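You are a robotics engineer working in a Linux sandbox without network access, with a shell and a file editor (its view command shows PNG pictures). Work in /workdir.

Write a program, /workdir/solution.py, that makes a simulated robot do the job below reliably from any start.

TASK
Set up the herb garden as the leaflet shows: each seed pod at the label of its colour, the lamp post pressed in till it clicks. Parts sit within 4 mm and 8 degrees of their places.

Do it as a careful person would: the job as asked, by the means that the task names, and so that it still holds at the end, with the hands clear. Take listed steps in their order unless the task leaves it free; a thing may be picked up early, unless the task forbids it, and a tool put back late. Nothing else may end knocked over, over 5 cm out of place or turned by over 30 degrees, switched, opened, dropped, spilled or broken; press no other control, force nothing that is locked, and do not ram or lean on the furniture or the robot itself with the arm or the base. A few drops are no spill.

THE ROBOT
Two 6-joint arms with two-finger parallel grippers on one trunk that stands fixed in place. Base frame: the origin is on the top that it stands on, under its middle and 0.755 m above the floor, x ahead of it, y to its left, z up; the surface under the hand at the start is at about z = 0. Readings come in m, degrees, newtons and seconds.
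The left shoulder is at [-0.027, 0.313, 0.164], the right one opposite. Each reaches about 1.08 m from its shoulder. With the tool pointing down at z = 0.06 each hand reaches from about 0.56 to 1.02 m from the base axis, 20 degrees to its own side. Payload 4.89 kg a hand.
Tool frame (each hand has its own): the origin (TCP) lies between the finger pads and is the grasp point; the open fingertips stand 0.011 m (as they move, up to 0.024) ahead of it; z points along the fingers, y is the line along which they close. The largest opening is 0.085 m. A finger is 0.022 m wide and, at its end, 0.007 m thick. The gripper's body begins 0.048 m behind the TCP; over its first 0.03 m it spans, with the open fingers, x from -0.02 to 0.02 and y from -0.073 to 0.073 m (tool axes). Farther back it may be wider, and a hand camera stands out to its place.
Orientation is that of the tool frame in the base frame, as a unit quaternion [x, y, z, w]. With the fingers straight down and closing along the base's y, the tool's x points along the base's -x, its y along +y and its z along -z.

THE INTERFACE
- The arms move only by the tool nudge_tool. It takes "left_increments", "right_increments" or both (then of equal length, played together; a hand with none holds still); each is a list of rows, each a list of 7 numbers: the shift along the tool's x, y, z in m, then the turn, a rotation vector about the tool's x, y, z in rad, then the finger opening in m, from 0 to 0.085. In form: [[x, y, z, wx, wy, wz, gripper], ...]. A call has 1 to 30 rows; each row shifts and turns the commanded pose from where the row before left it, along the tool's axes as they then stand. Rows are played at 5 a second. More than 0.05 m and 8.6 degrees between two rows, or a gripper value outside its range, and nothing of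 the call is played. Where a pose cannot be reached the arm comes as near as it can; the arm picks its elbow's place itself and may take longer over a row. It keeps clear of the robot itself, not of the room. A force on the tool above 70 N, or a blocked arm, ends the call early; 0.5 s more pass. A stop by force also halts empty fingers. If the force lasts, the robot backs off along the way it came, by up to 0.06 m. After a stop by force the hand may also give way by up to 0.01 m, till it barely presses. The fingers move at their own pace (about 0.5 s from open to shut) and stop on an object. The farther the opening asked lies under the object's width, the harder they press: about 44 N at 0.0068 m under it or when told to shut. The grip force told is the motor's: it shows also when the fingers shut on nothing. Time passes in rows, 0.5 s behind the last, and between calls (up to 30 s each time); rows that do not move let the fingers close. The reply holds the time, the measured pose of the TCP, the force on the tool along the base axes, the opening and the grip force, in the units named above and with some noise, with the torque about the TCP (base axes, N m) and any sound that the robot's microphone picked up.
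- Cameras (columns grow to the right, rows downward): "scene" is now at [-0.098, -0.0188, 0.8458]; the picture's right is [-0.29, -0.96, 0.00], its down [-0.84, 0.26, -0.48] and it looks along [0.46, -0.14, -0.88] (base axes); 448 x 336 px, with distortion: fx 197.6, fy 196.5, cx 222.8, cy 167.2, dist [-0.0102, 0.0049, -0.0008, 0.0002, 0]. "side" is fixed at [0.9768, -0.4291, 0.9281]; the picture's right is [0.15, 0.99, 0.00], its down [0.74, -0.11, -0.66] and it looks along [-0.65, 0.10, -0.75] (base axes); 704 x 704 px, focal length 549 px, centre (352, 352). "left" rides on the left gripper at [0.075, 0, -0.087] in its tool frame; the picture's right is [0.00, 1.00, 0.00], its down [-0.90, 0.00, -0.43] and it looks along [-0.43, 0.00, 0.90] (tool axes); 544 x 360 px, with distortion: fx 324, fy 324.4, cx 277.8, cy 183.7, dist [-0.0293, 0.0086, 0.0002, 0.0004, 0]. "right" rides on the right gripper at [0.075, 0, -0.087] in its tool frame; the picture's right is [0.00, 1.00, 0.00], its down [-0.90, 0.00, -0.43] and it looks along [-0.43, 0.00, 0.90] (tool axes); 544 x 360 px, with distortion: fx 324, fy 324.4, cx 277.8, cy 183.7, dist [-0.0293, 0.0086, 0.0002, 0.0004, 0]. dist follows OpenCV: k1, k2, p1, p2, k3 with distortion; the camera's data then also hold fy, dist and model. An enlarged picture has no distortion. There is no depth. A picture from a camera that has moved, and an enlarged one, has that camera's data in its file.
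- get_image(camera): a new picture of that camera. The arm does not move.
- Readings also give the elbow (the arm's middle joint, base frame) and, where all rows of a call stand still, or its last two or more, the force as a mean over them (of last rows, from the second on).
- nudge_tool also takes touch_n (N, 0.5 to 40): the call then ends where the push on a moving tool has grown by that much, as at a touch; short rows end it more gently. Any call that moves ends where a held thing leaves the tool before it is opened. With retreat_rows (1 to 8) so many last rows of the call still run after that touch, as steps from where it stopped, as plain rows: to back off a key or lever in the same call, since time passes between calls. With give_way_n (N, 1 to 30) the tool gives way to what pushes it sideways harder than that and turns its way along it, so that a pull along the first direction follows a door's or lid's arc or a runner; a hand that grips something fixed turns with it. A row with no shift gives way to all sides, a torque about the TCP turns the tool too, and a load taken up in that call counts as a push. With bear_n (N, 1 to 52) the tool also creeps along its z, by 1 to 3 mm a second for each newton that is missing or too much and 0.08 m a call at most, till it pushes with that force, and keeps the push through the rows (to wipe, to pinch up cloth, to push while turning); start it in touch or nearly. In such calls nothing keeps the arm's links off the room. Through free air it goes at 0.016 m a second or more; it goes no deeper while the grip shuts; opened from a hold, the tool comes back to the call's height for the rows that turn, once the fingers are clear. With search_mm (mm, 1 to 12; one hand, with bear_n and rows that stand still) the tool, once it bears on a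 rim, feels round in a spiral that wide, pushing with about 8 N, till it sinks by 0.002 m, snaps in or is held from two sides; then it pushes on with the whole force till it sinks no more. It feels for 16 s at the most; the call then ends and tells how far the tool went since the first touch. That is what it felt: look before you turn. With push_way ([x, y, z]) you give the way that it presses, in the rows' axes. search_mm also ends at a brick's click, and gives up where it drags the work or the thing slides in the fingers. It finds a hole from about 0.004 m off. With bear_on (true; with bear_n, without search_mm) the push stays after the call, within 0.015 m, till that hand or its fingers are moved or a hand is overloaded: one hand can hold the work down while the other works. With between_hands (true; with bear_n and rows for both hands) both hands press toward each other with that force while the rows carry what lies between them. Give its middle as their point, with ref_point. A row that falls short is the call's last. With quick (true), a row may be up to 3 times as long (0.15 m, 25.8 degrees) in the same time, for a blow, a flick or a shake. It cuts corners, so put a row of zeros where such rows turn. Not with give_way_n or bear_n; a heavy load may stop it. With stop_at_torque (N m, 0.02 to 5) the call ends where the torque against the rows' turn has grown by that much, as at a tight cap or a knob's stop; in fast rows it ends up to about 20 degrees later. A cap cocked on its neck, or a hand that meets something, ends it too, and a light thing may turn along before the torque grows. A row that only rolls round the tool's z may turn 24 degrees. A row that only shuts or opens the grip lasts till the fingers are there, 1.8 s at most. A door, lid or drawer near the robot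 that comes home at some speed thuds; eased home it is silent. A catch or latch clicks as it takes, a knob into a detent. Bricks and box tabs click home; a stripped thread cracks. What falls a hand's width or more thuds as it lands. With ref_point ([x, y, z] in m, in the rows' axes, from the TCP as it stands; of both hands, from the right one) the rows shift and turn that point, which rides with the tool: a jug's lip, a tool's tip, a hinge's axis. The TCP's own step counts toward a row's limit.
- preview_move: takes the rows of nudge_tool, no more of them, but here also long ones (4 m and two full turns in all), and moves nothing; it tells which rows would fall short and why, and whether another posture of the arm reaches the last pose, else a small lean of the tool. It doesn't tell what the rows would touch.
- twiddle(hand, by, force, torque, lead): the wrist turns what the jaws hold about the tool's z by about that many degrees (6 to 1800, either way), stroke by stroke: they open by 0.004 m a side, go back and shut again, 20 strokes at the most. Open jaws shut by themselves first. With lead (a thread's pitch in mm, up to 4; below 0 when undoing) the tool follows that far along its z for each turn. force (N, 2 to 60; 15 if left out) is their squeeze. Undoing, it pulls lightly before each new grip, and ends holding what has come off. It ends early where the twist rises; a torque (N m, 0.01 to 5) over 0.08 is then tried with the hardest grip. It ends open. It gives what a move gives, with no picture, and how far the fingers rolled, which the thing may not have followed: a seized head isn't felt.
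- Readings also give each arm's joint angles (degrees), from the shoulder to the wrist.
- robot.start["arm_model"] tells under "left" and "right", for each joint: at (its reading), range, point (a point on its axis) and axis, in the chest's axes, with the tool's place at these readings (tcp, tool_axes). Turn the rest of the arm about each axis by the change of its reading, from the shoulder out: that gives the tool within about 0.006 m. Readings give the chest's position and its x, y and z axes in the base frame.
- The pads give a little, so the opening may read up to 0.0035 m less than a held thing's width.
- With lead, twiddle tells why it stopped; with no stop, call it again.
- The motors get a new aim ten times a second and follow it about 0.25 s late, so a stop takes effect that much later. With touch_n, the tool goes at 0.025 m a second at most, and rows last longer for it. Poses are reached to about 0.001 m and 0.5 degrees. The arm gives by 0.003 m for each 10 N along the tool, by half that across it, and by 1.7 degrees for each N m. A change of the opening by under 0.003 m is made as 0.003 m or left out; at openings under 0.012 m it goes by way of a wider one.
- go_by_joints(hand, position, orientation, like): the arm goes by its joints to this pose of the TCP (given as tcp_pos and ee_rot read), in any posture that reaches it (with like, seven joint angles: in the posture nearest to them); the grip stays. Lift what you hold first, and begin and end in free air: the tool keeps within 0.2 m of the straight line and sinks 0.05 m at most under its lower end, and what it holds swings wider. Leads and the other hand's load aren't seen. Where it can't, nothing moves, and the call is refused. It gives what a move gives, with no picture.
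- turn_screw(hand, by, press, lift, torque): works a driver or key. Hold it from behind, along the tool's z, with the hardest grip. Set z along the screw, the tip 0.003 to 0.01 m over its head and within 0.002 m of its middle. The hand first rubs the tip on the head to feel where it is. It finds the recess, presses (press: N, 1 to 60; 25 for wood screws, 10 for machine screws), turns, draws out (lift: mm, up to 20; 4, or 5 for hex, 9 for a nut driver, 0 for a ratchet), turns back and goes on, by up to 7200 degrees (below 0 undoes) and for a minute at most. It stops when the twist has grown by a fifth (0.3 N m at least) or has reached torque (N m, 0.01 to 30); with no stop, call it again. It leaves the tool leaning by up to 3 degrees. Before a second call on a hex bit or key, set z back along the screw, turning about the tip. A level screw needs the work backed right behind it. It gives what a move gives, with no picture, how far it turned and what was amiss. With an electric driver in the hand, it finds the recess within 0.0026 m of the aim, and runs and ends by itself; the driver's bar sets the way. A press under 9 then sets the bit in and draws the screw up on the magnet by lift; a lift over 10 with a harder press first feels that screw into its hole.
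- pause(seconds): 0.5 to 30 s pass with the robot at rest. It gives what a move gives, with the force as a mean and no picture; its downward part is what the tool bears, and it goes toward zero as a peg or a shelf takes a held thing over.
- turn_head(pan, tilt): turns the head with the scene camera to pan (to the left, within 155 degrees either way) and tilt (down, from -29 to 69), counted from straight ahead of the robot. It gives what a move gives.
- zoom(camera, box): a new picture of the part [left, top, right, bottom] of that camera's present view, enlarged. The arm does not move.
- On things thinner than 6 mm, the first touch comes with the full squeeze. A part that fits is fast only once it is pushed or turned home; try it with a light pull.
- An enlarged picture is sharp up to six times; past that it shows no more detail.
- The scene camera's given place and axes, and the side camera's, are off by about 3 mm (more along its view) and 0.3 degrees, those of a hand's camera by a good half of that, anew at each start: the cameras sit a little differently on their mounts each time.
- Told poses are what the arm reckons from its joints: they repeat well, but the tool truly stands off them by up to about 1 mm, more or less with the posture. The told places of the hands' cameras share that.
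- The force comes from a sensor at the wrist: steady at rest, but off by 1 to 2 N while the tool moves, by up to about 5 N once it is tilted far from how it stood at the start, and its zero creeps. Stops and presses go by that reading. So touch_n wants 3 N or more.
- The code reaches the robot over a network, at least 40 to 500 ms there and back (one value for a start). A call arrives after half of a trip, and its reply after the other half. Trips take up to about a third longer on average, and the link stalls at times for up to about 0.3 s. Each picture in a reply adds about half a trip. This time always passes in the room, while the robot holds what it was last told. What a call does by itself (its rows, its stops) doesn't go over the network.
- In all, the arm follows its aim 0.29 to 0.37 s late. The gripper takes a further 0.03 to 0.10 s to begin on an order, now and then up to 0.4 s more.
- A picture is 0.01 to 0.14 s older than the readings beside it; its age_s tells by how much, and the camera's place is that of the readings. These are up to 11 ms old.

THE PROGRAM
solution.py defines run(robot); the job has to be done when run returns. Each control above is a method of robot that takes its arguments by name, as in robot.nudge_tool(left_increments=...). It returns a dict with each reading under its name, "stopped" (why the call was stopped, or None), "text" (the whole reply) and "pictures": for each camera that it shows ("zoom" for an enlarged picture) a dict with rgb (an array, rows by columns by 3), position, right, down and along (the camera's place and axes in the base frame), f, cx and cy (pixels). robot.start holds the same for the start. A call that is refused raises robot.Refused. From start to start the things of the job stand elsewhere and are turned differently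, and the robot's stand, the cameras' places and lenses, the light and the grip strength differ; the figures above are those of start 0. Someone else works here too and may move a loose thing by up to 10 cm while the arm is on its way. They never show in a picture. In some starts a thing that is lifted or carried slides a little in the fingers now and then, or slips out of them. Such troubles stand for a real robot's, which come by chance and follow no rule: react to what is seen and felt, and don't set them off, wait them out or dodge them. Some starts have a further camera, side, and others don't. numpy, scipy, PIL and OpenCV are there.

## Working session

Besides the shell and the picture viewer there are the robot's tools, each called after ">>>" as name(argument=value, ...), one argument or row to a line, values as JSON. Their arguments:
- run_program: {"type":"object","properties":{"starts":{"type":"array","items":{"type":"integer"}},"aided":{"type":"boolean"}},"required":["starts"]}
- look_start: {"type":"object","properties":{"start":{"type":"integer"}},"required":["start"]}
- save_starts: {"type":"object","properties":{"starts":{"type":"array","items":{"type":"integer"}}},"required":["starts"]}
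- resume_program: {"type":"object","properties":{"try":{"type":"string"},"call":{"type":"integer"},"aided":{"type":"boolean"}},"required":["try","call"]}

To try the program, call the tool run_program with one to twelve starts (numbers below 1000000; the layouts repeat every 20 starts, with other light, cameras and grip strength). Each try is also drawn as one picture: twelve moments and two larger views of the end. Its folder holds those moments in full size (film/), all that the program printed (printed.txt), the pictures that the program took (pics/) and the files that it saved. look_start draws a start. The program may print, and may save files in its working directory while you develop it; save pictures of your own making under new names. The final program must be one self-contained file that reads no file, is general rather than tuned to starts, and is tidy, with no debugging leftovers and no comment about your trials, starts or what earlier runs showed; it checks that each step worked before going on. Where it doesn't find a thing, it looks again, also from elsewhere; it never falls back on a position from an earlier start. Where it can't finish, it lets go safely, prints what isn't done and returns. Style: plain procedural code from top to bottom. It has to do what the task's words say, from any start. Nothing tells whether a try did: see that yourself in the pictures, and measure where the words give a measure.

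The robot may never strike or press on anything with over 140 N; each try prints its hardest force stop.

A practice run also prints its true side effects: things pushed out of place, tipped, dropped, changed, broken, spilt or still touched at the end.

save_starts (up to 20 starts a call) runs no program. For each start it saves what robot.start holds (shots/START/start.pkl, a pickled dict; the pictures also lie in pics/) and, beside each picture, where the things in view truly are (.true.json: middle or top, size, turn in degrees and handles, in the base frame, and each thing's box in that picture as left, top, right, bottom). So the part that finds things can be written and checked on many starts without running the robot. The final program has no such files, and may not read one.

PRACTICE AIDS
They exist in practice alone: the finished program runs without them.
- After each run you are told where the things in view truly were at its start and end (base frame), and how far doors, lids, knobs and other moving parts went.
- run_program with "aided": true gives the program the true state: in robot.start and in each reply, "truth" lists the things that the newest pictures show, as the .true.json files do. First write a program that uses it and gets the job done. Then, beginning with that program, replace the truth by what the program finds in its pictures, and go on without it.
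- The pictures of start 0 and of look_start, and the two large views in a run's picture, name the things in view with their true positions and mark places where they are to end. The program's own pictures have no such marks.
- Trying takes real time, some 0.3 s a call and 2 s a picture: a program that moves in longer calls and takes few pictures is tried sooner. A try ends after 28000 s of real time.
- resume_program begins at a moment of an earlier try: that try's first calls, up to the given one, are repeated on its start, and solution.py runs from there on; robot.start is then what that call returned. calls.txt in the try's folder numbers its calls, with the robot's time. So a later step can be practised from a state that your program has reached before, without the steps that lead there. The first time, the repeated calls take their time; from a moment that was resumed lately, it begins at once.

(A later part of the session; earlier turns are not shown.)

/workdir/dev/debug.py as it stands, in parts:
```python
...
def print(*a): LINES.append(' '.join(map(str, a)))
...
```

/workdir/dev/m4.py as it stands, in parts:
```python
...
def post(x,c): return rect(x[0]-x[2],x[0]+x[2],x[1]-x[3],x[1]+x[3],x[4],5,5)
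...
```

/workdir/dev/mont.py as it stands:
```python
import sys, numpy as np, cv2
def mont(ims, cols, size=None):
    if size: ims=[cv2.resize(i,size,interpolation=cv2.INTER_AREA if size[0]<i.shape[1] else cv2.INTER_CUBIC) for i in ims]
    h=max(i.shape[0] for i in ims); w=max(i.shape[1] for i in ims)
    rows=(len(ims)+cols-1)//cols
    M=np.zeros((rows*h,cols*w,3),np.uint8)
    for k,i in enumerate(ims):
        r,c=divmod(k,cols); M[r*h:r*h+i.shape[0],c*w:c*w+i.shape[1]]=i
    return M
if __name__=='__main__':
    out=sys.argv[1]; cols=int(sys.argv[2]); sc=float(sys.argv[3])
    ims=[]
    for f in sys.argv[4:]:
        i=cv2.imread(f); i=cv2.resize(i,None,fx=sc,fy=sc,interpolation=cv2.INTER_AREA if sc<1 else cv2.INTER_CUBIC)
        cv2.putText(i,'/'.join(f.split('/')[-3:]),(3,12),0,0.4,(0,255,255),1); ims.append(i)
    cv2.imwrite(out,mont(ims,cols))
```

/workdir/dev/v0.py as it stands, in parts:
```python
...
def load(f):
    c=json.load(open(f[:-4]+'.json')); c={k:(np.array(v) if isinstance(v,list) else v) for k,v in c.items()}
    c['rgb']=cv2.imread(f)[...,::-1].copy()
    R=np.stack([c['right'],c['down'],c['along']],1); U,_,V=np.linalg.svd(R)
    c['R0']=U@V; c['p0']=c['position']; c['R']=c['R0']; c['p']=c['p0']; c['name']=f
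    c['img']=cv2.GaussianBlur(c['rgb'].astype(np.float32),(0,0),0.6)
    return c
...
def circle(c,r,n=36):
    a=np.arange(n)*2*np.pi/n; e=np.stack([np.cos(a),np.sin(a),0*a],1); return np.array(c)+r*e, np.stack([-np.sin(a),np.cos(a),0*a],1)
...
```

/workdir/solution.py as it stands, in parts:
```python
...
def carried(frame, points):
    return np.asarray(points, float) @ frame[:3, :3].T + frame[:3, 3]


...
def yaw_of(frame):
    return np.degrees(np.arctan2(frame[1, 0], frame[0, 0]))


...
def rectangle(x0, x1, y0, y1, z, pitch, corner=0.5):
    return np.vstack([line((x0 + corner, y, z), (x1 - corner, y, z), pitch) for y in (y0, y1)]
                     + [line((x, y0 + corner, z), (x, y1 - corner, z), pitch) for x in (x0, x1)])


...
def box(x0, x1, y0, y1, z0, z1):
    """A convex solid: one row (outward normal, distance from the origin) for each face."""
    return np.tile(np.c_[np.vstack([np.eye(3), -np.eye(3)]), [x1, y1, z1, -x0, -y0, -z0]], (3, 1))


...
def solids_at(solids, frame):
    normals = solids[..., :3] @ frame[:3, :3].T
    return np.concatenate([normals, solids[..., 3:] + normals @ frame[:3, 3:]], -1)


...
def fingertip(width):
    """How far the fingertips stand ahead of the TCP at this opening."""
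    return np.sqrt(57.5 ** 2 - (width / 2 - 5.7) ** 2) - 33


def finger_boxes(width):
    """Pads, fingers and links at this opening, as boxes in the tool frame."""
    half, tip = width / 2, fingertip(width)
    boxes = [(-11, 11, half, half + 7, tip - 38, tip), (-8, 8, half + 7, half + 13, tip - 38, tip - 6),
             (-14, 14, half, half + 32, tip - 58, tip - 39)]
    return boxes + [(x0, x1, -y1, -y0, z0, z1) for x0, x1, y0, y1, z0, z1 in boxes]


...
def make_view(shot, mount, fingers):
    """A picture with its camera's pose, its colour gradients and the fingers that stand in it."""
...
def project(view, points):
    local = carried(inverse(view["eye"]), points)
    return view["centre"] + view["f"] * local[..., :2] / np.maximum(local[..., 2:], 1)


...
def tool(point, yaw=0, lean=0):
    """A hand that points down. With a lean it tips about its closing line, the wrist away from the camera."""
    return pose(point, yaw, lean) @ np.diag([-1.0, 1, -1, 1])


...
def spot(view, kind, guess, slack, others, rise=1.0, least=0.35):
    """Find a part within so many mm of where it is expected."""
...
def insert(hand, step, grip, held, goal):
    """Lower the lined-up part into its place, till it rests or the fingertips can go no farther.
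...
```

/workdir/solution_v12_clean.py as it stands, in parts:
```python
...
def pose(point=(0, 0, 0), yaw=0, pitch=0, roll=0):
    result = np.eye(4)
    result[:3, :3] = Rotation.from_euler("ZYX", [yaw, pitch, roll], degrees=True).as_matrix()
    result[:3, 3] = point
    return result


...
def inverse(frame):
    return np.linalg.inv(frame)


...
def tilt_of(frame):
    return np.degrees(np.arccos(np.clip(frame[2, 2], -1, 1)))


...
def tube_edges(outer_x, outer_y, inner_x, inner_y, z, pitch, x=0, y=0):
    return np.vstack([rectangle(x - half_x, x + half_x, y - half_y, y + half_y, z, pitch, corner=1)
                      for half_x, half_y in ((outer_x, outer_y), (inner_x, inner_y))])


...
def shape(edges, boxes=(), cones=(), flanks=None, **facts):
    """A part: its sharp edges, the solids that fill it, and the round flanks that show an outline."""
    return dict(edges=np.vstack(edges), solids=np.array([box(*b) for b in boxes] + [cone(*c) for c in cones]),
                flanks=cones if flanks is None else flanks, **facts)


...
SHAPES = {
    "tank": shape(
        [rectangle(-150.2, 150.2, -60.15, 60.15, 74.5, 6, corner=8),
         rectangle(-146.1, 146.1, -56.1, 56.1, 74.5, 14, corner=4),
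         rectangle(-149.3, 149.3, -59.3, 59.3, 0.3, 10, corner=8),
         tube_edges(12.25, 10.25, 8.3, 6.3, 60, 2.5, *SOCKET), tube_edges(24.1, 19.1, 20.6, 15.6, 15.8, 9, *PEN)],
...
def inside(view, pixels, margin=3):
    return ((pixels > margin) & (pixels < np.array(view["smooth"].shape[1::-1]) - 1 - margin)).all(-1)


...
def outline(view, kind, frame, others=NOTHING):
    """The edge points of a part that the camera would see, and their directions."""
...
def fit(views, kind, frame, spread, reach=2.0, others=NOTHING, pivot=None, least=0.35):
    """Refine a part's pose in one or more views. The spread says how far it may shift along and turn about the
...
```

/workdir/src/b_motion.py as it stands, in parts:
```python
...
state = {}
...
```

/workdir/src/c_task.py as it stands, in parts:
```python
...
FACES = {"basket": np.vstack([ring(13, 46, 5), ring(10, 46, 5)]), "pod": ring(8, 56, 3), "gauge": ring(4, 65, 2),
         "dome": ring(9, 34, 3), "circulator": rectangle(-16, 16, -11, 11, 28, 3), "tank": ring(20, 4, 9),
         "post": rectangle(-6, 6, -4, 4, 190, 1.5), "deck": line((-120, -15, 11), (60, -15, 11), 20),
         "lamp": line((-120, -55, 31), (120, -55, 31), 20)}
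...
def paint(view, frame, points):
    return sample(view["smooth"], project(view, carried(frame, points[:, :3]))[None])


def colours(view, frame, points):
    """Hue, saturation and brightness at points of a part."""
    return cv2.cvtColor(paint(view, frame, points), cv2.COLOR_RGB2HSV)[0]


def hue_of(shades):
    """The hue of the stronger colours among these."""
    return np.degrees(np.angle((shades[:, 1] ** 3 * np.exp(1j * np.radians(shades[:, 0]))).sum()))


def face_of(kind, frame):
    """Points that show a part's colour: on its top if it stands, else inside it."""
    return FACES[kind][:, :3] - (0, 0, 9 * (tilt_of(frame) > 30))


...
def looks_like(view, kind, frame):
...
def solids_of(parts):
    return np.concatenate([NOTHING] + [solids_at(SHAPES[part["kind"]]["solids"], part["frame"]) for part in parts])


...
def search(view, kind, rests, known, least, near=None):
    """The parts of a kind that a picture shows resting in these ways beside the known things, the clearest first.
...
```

View /workdir/tmp/m2.png

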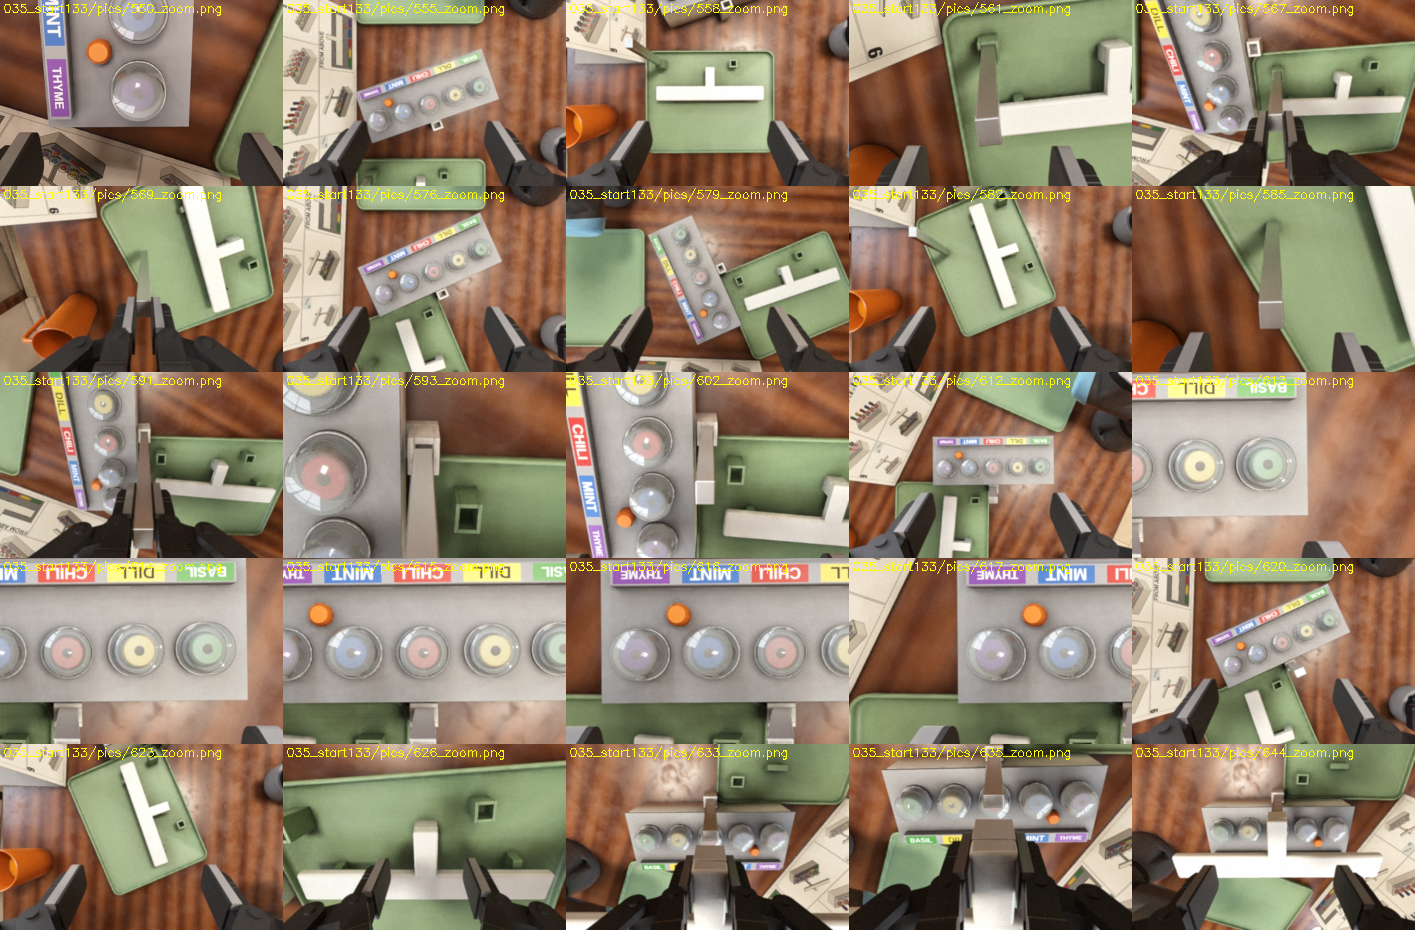

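```bash
cd /workdir; P=runs/035_start133/pics; python3 dev/mont.py tmp/m2.png 3 0.9 $P/561_zoom.png $P/567_zoom.png $P/569_zoom.png $P/585_zoom.png $P/591_zoom.png $P/626_zoom.png; python3 - <<'E'
import json, numpy as np, solution as s
from scipy.spatial.transform import Rotation
np.set_printoptions(precision=1, suppress=True)
for n in (561,567,569,585,591,593,626):
    j=json.load(open(f'/workdir/runs/035_start133/pics/{n}_zoom.json'))
    e=s.pose(1000*np.array(j['position'])); e[:3,:3]=Rotation.from_matrix(np.c_[j['right'],j['down'],j['along']]).as_matrix()
    h=e@s.inverse(s.NOMINAL_CAMERA); print(n,h[:3,3],'tilt',round(180-s.tilt_of(h),1),'yaw',round(np.degrees(np.arctan2(-h[0,1],h[1,1]))))
E
grep -h -A4 "plan post" runs/027_*/log.txt | grep "way\|plan\|in hand" | cut -c1-150 | head -24; grep -h -A6 "plan post" runs/02[147]_*/log.txt | grep "SLID" | cut -c1-150;  grep -h -A4 "plan gauge\|plan lamp" runs/027_start10[0139]/log.txt | grep "way\|plan" | cut -c1-120
```

```text
561 [499.1  67.  244.7] tilt 0.4 yaw 83
567 [333.5 -67.2 256.6] tilt 0.4 yaw 19
569 [499.4  64.3 260.2] tilt 1.1 yaw 87
585 [498.5  74.2 247. ] tilt 0.2 yaw 85
591 [ 319.8 -110.   259.7] tilt 0.4 yaw 25
593 [ 320.7 -110.2  237.5] tilt 0.4 yaw 25
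626 [329.5  71.1  90.5] tilt 0.1 yaw 19
  . plan post at [500.53  66.88   5.21] cost -12.7 depth 15.0 tilts 0.06 0.0 turns 110.17 139.83 refused 0 (v108 t895)
  . way [64. 89.] (v109 t913)
  . in hand [ 0.07 -0.57 -0.01  0.11  0.15 -0.06] 0.28 (v110 t918)
  . plan post at [500.73  67.98   5.4 ] cost -12.32 depth 15.0 tilts 0.04 0.0 turns 108.83 88.65 refused 0 (v117 t1053)
  . way [64. 64. 89. 89.] (v118 t1070)
  . in hand [ 0.21  0.82  0.04 -0.11 -0.12  0.06] 0.32 (v119 t1078)
  . plan post at [494.42  92.48   5.44] cost -12.77 depth 15.0 tilts 0.06 0.0 turns 111.83 138.9 refused 0 (v108 t810)
  . way [64. 89.] (v109 t826)
  . in hand [-0.12 -0.2   0.01  0.13  0.28 -0.02] 0.3 (v110 t832)
  . plan post at [500.98  66.58   5.25] cost -12.06 depth 15.0 tilts 0.05 0.0 turns 112.4 45.54 refused 0 (v111 t815)
  . way [64. 89.] (v112 t830)
  . in hand [-0.19 -0.35  0.03 -0.05  0.07 -0.05] 0.21 SLID [-0.97 -1.01  0.45 -0.49 -0.47 -0.04] 0.35 (v113 t835)
  . plan post at [501.38  66.09   5.39] cost -12.11 depth 15.0 tilts 0.05 0.0 turns 111.15 54.38 refused 0 (v112 t843)
  . way [64. 89.] (v113 t859)
  . in hand [-0.37  0.29 -0.01 -0.07 -0.03  0.02] 0.32 (v114 t864)
  . plan post at [500.98  66.82   5.1 ] cost -12.26 depth 15.0 tilts 0.06 0.0 turns 110.54 80.82 refused 0 (v119 t956)
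  . way [64. 89.] (v120 t972)
  . in hand [-0.37 -0.26  0.01 -0.01 -0.15 -0.02] 0.34 (v121 t977)
  . plan post at [500.56  65.43   5.23] cost -12.09 depth 15.0 tilts 0.07 0.0 turns 109.75 56.69 refused 0 (v109 t832)
  . way [ 53. 103. 128.] (v110 t848)
  . in hand [ 0.48 -0.11  0.16 -0.02 -0.33 -0.02] 0.29 (v111 t854)
  . plan post at [501.44  65.52   5.12] cost -12.27 depth 15.0 tilts 0.07 0.0 turns 109.83 81.93 refused 0 (v113 t1018)
  . plan post at [501.17  65.78   5.23] cost -12.27 depth 15.0 tilts 0.05 0.0 turns 109.69 81.96 refused 0 (v116 t1038)
  . way [ 53. 103. 128.] (v117 t1055)
  . in hand [ 0.25 -0.27  0.08  0.    0.11 -0.02] 0.19 SLID [ 0.66 -0.36 -2.59  0.05 -1.04 -0.05] 0.22 (v93 t806)
  . in hand [ 0.01  0.44  0.04 -0.17  0.06  0.03] 0.26 SLID [-2.02  0.84  1.85  0.16 -0.07  0.01] 0.34 (v94 t756)
  . in hand [-0.36 -0.33 -0.    0.12 -0.04 -0.05] 0.24 SLID [ 0.9  -0.37  0.76  0.12 -1.18 -0.04] 0.3 (v116 t1044)
  . in hand [-1.29  0.32 -0.2  -0.04  0.22  0.04] 0.17 SLID [-0.17  0.18 -1.03  0.24  2.9   0.02] 0.23 (v112 t839)
  . in hand [ 0.12  0.63 -0.01 -0.14  0.14  0.05] 0.28 SLID [-0.34  1.25  0.58  0.33  0.32  0.08] 0.34 (v110 t755)
  . in hand [-0.19 -0.35  0.03 -0.05  0.07 -0.05] 0.21 SLID [-0.97 -1.01  0.45 -0.49 -0.47 -0.04] 0.35 (v113 t835)
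  . plan gauge at [315.03  67.36   6.  ] cost -7.63 depth 17.0 tilts 0.01 0.03 turns 66.2 75.12 refused 0 (v17 t161)
  . way [ 54. 104.] (v18 t180)
  . plan lamp at [374.72  87.87   5.89] cost -8.54 depth 14.31 tilts 10.0 9.93 turns 113.37 -127.02 refused 0 (v120 t965
  . way [ 71.  96. 121. 196. 221. 246.] (v121 t978)
  . plan gauge at [315.48  68.24   6.04] cost -8.1 depth 17.0 tilts 0.01 0.05 turns 126.06 156.07 refused 0 (v18 t188)
  . way [64. 89.] (v19 t209)
  . plan lamp at [375.44  89.12   6.33] cost -11.56 depth 16.0 tilts 0.01 0.02 turns 118.79 -1.97 refused 0 (v129 t1126)
  . way [ 71. 121. 146. 196. 221. 246.] (v130 t1140)
  . plan lamp at [375.29  89.93   7.7 ] cost -9.18 depth 16.0 tilts 2.05 0.02 turns 117.22 -2.09 refused 0 (v140 t1200)
  . way [ 71. 121. 146. 196. 221. 246.] (v141 t1244)
  . plan gauge at [352.22  58.93   5.92] cost -7.63 depth 17.0 tilts 0.02 0.07 turns 94.23 74.39 refused 0 (v17 t138)
  . way [ 54. 104.] (v18 t158)
  . plan lamp at [367.8  106.27   5.85] cost -8.48 depth 14.31 tilts 10.0 9.93 turns 114.52 -129.41 refused 0 (v120 t871
  . way [ 71. 121. 196. 221. 246.] (v121 t883)
  . plan gauge at [351.55  51.58   5.89] cost -8.2 depth 17.0 tilts 0.01 0.04 turns 125.06 148.82 refused 0 (v18 t154)
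  . way [ 54. 104.] (v19 t172)
  . plan lamp at [375.28  86.88   6.01] cost -12.77 depth 16.0 tilts 0.0 0.03 turns 118.74 145.33 refused 0 (v121 t897)
  . way [ 71.  96. 121. 146. 221. 246.] (v122 t909)
```

View /workdir/tmp/m2.png

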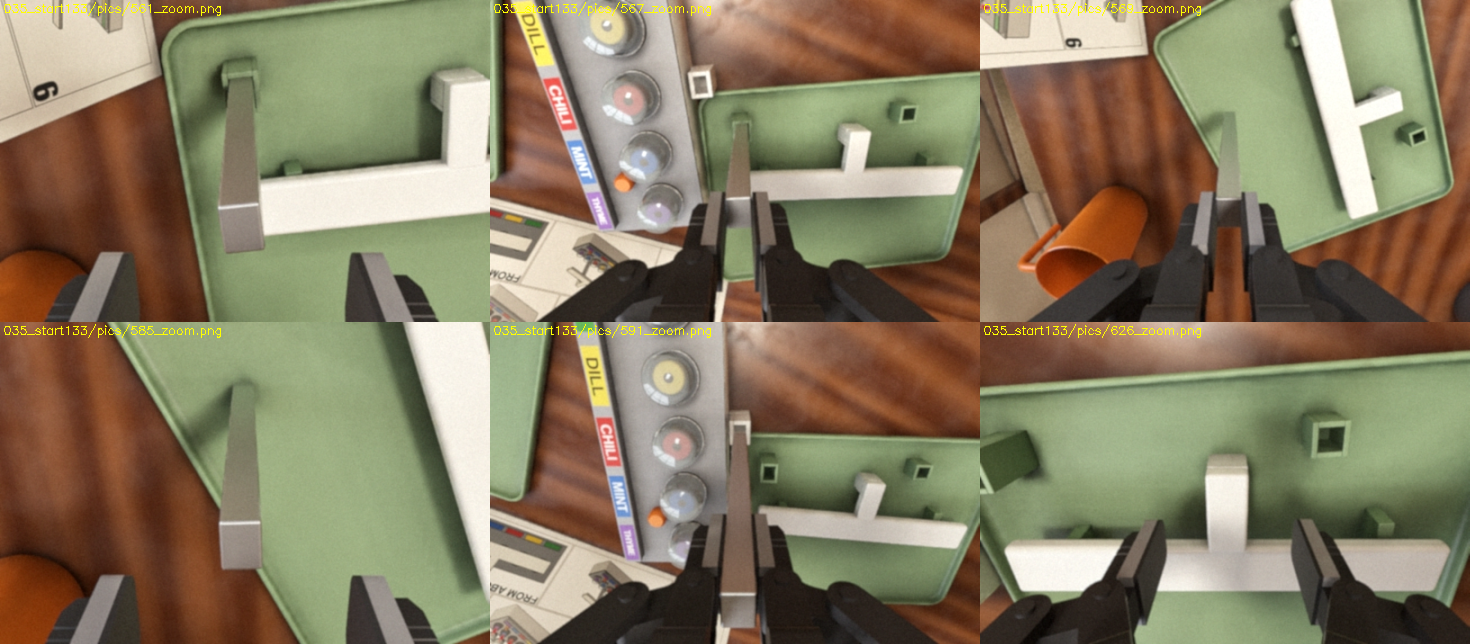

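```bash
cd /workdir
cat > dev/off.py <<'E'
# offline helpers for clean-build runs (no log.pkl)
import sys, json, glob, cv2, numpy as np
sys.path.insert(0, '/workdir')
import solution as s
from scipy.spatial.transform import Rotation
np.set_printoptions(precision=1, suppress=True, linewidth=200)
def load(run, n, width=85, mount=np.eye(4)):
    base = f'/workdir/runs/{run}/pics/{int(n):03d}_zoom'
    j = json.load(open(base + '.json')); j['rgb'] = cv2.imread(base + '.png')[..., ::-1].copy()
    v = s.make_view(j, mount, s.NOTHING); v['hand'] = v['told'] @ s.inverse(s.NOMINAL_CAMERA); v['rgb'] = j['rgb']
    v['fingers'] = s.solids_at(np.array([s.box(*b) for b in s.finger_boxes(width)]), v['hand'])
    return v
def draw(v, items, scale=2):
    im = cv2.resize(v['rgb'][..., ::-1], None, fx=scale, fy=scale, interpolation=cv2.INTER_CUBIC)
    for pts, col in items:
        for u, w in s.project(v, pts): cv2.circle(im, (int((u + .5) * scale), int((w + .5) * scale)), 1, col, -1)
    return im
E
cd dev; python3 - <<'E'
from off import *
R='035_start133'
v=load(R,561); post,q=s.spot(v,'post',s.pose((500.7,66.5,6),90),8,s.NOTHING,0.3,0.2); print(post[:3,3],s.yaw_of(post),q)
cols=[(0,0,255),(255,0,0),(0,255,255)]
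ims=[draw(v,[(s.carried(post,s.rectangle(-12,12,-10,10,z-6,1.5)[:,:3]),c) for z,c in zip((30,42,54),cols)],3)[60:560,500:1100]]
for n in (567,569,591):
    w=load(R,n,12); held=s.inverse(s.tool((0,0,160+s.fingertip(12)-15),0))
    its=[]
    for sl,c in zip((0,35),cols):
        f=w['hand']@s.pose((0,0,sl))@held@s.pose(yaw=0)
        its.append((s.carried(f,np.vstack([s.rectangle(-8,8,-6,6,z,1) for z in (0,190)])[:,:3]),c)); print(n,sl,f[:3,3])
    ims.append(draw(w,its,3)[200:1080,550:1100])
from mont import mont
cv2.imwrite('/workdir/tmp/m2.png',cv2.resize(mont(ims,4),None,fx=.75,fy=.75,interpolation=cv2.INTER_AREA))
E
```

```text
[500.   67.9   6.1] 87.9562447381962 0.7202797202797203
567 0 [333.1 -66.2  87.1]
567 35 [333.  -66.   52.1]
569 0 [499.6  61.2  90.8]
569 35 [499.6  60.6  55.8]
591 0 [ 320.6 -110.9   90.2]
591 35 [ 320.8 -111.1   55.2]
```

View /workdir/tmp/m2.png

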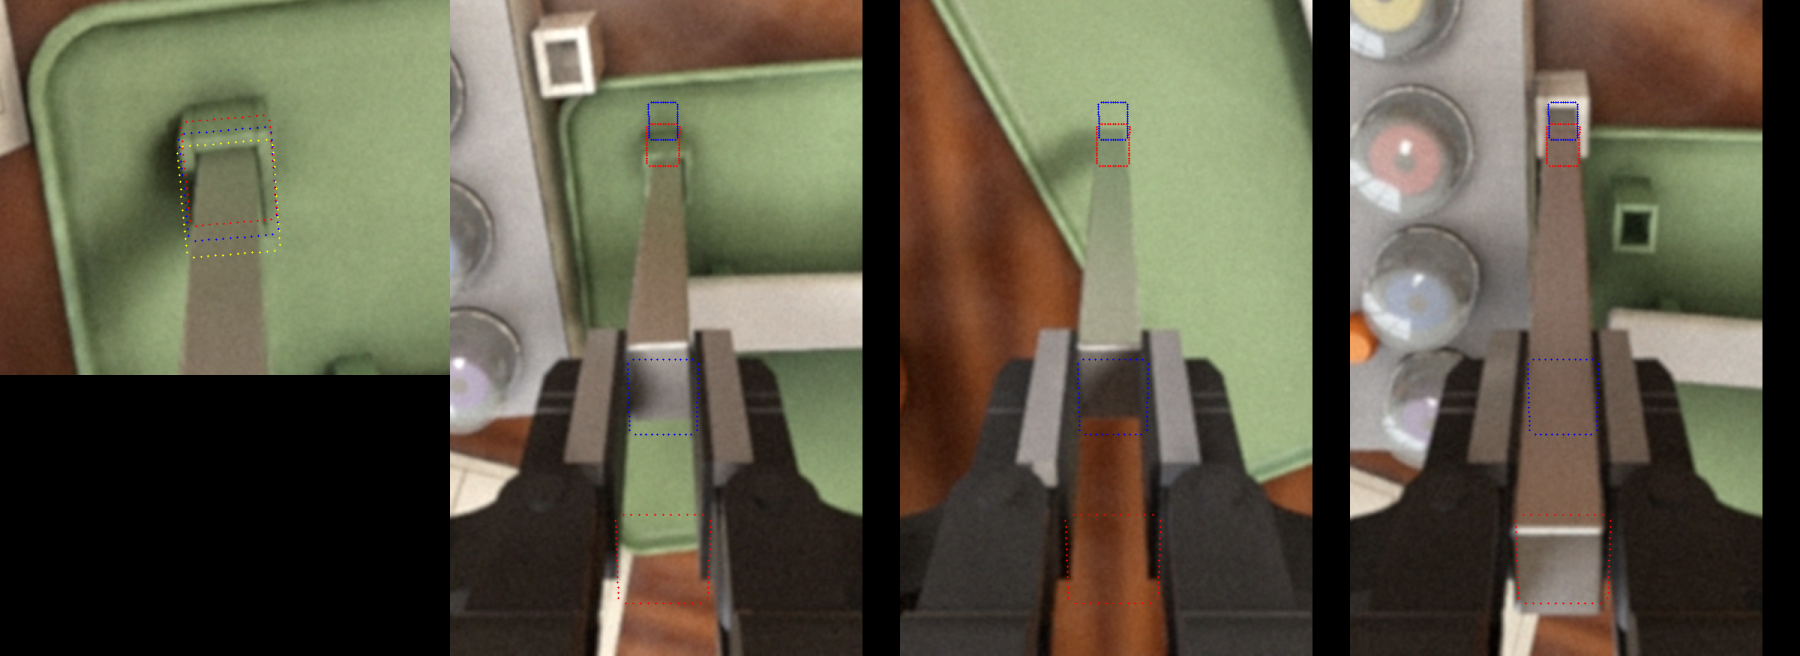

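```bash
cd /workdir/dev; python3 - <<'E'
from off import *
import itertools
from mont import mont
# triangulate the empty holders' top rims from two survey pictures + lamp hover of the lamp step
out=[]
for R in ('035_start120','035_start125','035_start128'):
    ns=[int(f.split('/')[-1][:3]) for f in sorted(glob.glob(f'/workdir/runs/{R}/pics/*zoom.png'))][-6:-3]
    vs=[load(R,n) for n in ns]; print(R,ns,[v['hand'][:3,3] for v in vs])
    for name,(x,y),dims in (('post',(500.5,67),(12,10,8.5,6.5)),('gauge',(315,67),(10.5,10.5,7,7))):
        s.SHAPES['h']=s.shape([s.tube_edges(*dims,0,1)],[(-1,1,-1,1,-2,-1)],size=15,height=0,period=180)
        best=max(((s.fit(vs,'h',s.pose((x,y,z),yaw),(3,3,4,.1,.1,2),2,least=.2)) for z in range(16,66,3) for yaw in (0,90)),key=lambda h:h[1])
        print('  ',name,best[0][:3,3],round(s.yaw_of(best[0])),round(best[1],2))
        if R.endswith('120'):
            for v in vs:
                c=s.project(v,best[0][:3,3]).astype(int)
                if s.inside(v,c[None],20)[0]:
                    im=draw(v,[(s.carried(best[0],s.SHAPES['h']['edges'][::2,:3]),(0,0,255))],4); out.append(im[max(0,4*c[1]-150):4*c[1]+150,max(0,4*c[0]-150):4*c[0]+150])
cv2.imwrite('/workdir/tmp/m2.png',mont(out,6))
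E
cd ..; python3 dev/mont.py tmp/m.png 6 0.42 $(for d in runs/035_*; do ls $d/pics/*zoom.png | tail -5 | head -1; done); grep -h -A4 "plan post" runs/02[147]_*/log.txt | grep way | awk '{print $3,$4}' | tr -d '[.' | awk '{print $1}' | sort -n | uniq -c
```

```text
035_start120 [611, 614, 617] [array([ 324.5, -124.9,  339.9]), array([375.5, 180.2, 339.9]), array([377. ,  97.2,  90.2])]
   post [501.8  67.2  45.7] 90 0.89
   gauge [317.3  67.6  29.9] -1 0.64
035_start125 [568, 571, 574] [array([ 330.3, -123.4,  339.5]), array([375.2, 180.4, 340.2]), array([374.2,  96.3,  90.3])]
   post [497.9  66.6  48.5] 90 0.87
   gauge [312.3  66.6  34.6] 0 0.74
035_start128 [588, 595, 597] [array([332.9, -62.1, 273.9]), array([332.7, -61.3, 273.8]), array([332.5, -62.2, 274.3])]
   post [500.5  67.   16. ] 0 0.0
   gauge [315.  67.  16.] 0 0.0
      9 53
     21 64
```

View /workdir/tmp/m2.png

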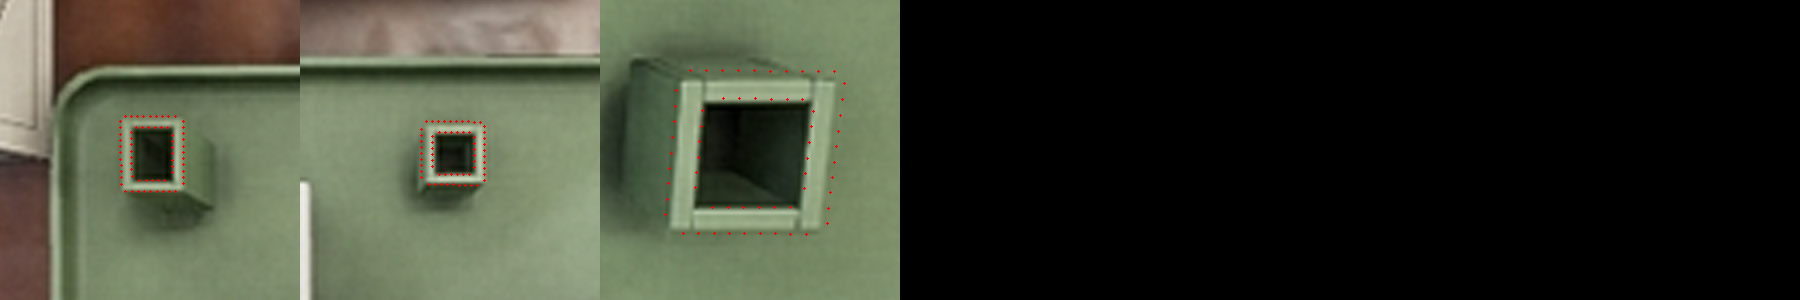

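View /workdir/tmp/m.png

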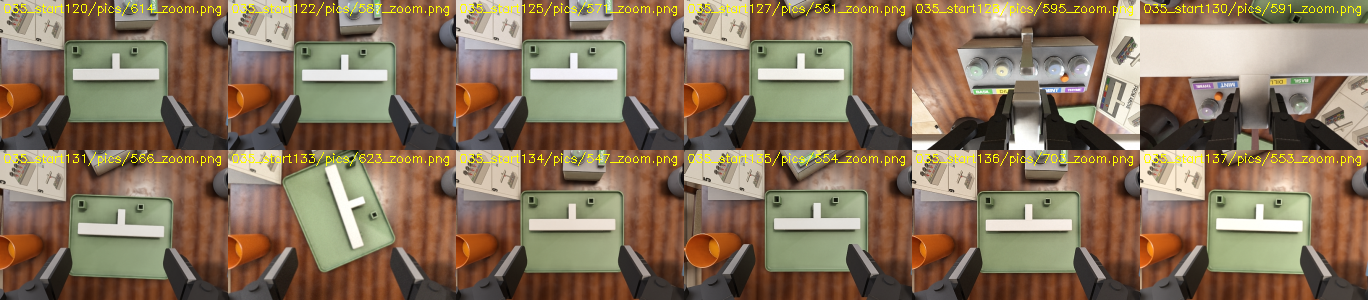

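```bash
cd /workdir; python3 - <<'E'
import glob, json, numpy as np
for R in ('035_start136','035_start130','035_start128'):
    print(R, end=': ')
    for f in sorted(glob.glob(f'/workdir/runs/{R}/pics/*zoom.json')):
        j=json.load(open(f)); p=np.array(j['position'])*1000
        if p[2]>440 and abs(p[0]-390)<25 and abs(p[1]+465)<25: print('R'+f.split('/')[-1][:3], end=' ')
        if p[2]>440 and abs(p[0]-375)<25 and abs(p[1]-150)<25: print('L'+f.split('/')[-1][:3], end=' ')
    print()
E
python3 dev/mont.py tmp/m.png 7 0.4 $(ls runs/035_start130/pics/*zoom.png | tail -21) $(ls runs/035_start128/pics/*zoom.png | tail -14)
```

```text
035_start136: L030 L041 L052 L063 L108 L149 L222 L258 R298 R322 R345 R368 R391 R417 R441 R465 R488 R511 R534 R560 R585 R611 R637 L664 L703 
035_start130: L027 L058 L088 R133 R158 R183 R207 R231 R258 R283 R308 R332 R355 R379 R388 R414 R440 R467 R493 L521 L571 
035_start128: L028 L059 L089 R134 R160 R186 R196 R221 R246 R273 R298 R323 R347 R371 R395 R422 R448 R474 R500 L528 L568 
```

View /workdir/tmp/m.png

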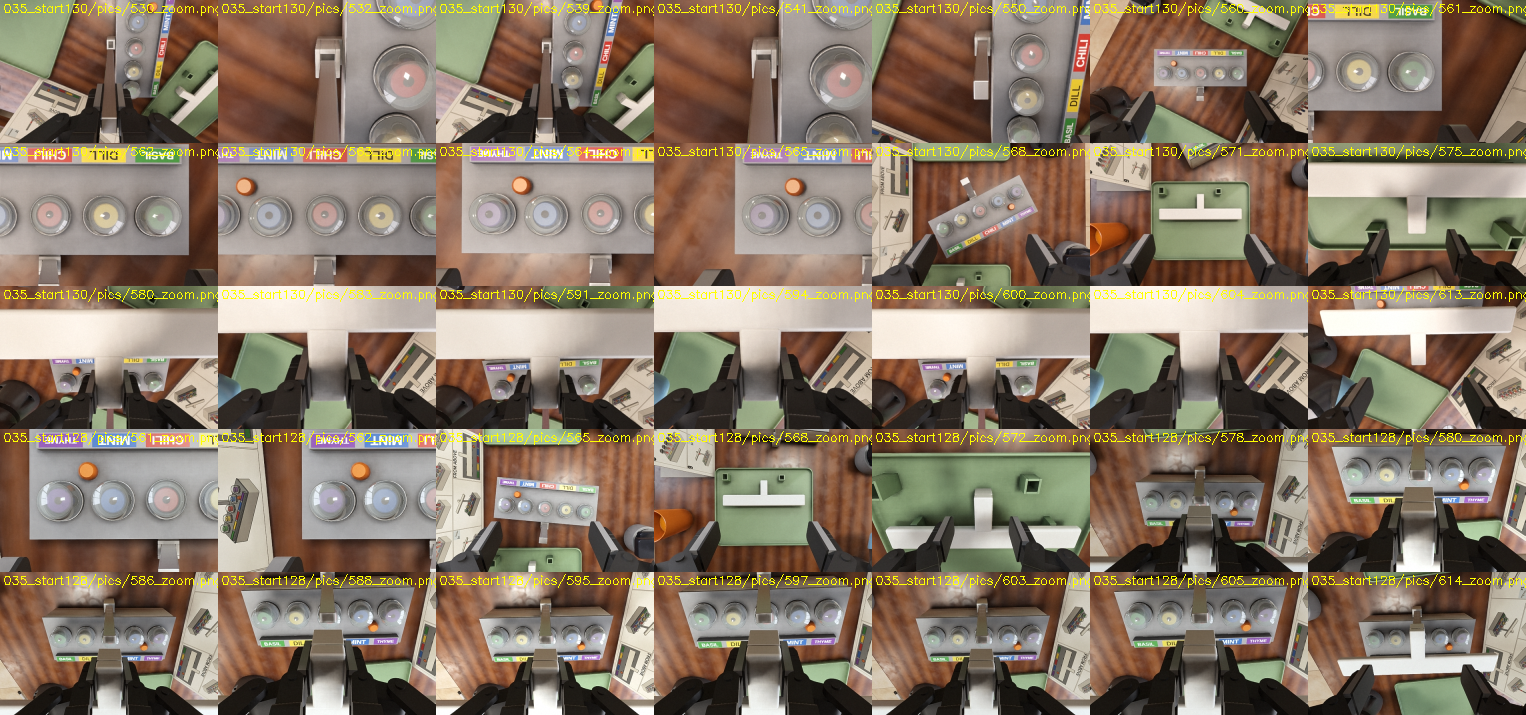

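```bash
cd /workdir; python3 dev/mont.py tmp/m.png 8 0.37 $(ls runs/035_start136/pics/*zoom.png | sed -n 6,61p)
```

```text
(no output)
```

View /workdir/tmp/m.png

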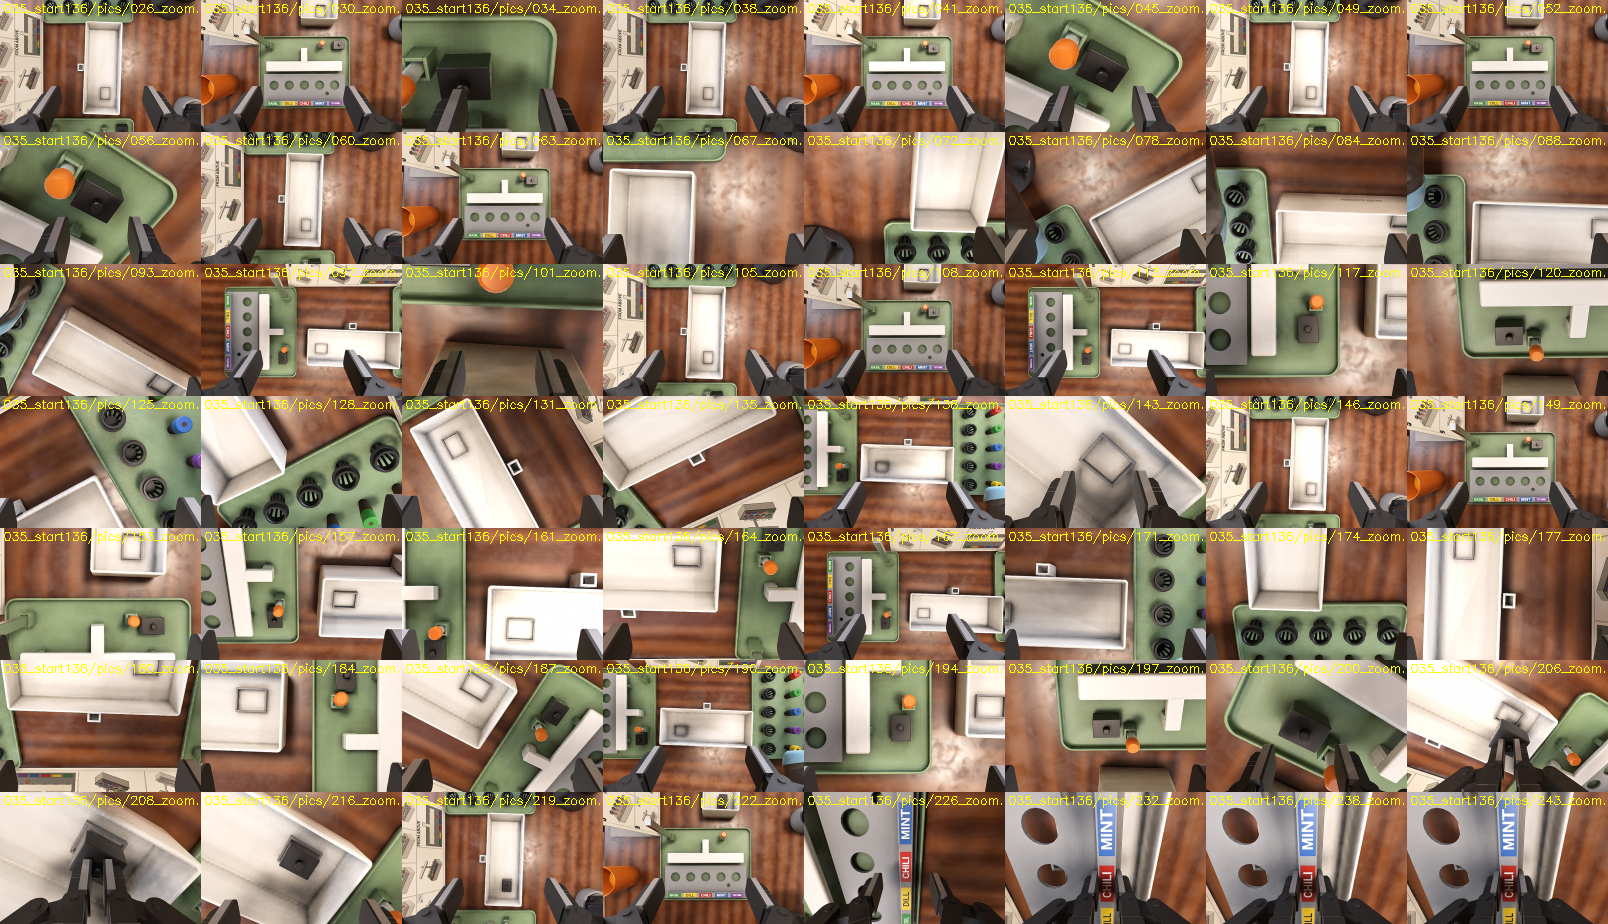

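```bash
cd /workdir/dev; python3 - <<'E'
from off import *
import collections
from mont import mont
R='035_start136'; out=[]
s.state['doubts']=collections.defaultdict(list)
for a,b in ((30,34),(41,45),(52,56)):
    v=load(R,a); hit=s.search(v,'circulator',[s.pose((0,0,6))],[],0.42)[0]
    g=s.search(v,'gauge',[s.pose((0,0,6))],[],0.42)[0]
    w=load(R,b,42); others=s.solids_of([g])
    f,q=s.spot(w,'circulator',hit['frame'],8,others,3,0.2)
    print(a,hit['frame'][:3,3],round(s.yaw_of(hit['frame'])),'->',f[:3,3],round(s.yaw_of(f)),round(q,2))
    f[2,3]=6; f2,q2=s.fit([w],'circulator',f,(5,5,.1,.1,.1,3),2,others)
    sh=s.colours(w,f2,s.face_of('circulator',f2))
    within, without = (s.paint(w, f2, s.FACES['circulator'][:, :3] * sc)[0] for sc in (1, (1.6, 1.8, 1)))
    scatter = np.linalg.norm(within - np.median(within, axis=0), axis=1)
    print('   q2',round(q2,2),'looks',s.looks_like(w,'circulator',f2),'hue',round(s.hue_of(sh)),np.median(sh[:,1:],axis=0).round(2).tolist(),'contrast25',np.percentile(np.linalg.norm(within-without,axis=1),[25,50]),'scatter',np.percentile(scatter,75),'grain',w['grain'])
    out.append(draw(w,[(s.outline(w,'circulator',f2)[0],(0,0,255))],1.1))
cv2.imwrite('/workdir/tmp/m2.png',mont(out,3))
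E
cd ..; grep -h "hover circ" runs/02[1-9]_*/log.txt | awk '{print $(NF-2)}' | sort -n | tr '\n' ' '; python3 dev/mont.py tmp/m.png 4 0.7 $(ls runs/035_start136/pics/*zoom.png | sed -n 58,65p)
```

```text
30 [248.4  67.7   6.2] 0 -> [251.8  74.8   9.5] 14 0.2
   q2 0.16 looks False hue 66 [0.30000001192092896, 70.87999725341797] contrast25 [14.7 26.9] scatter 63.28725 grain 1.0502545
41 [276.7  79.3   6.2] -179 -> [277.5  80.5   6.5] -179 0.93
   q2 0.94 looks False hue 20 [0.20000000298023224, 37.33000183105469] contrast25 [ 28.2 108.8] scatter 32.2082 grain 1.2703146
52 [276.7  79.4   6.5] -178 -> [277.6  80.5   6.4] -179 0.95
   q2 0.96 looks False hue 20 [0.1899999976158142, 34.619998931884766] contrast25 [ 23.5 106.7] scatter 27.951708 grain 1.2214336
0.21 0.21 0.24 0.42 0.45 0.47 0.5 0.51 0.54 0.55 0.57 0.6 0.6 0.61 0.65 0.66 0.68 0.69 0.69 0.7 0.7 0.7 0.72 0.72 0.73 0.75 0.75 0.76 0.76 0.78 0.78 0.79 0.8 0.8 0.82 0.82 0.82 0.82 0.82 0.83 0.84 0.84 0.84 0.84 0.86 0.87 0.88 0.88 0.88 0.89 0.9 0.91 0.91 0.92 0.92 0.92 0.92 0.93 0.93 0.93 0.94 0.94 0.94 0.94 0.94 0.94 0.94 0.94 0.94 0.94 0.94 0.94 0.94 0.94 0.95 0.95 0.95 0.95 0.95 0.95 0.95 0.95 0.95 0.95 0.96 0.96 0.96 0.96 0.96 0.96 0.96 0.96 0.96 0.96 0.96 0.96 0.96 0.96 0.96 0.97 0.97 0.97 0.97 0.97 0.97 0.97 0.97 0.97 0.97 0.97 0.97 0.97 0.97 0.97 0.97 0.97 0.97 0.97 0.97 0.97 0.97 0.97 0.97 0.97 0.97 0.97 0.97 0.97 0.97 0.97 0.97 0.97 0.97 0.97 0.97 0.98 0.99 0.99 
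```

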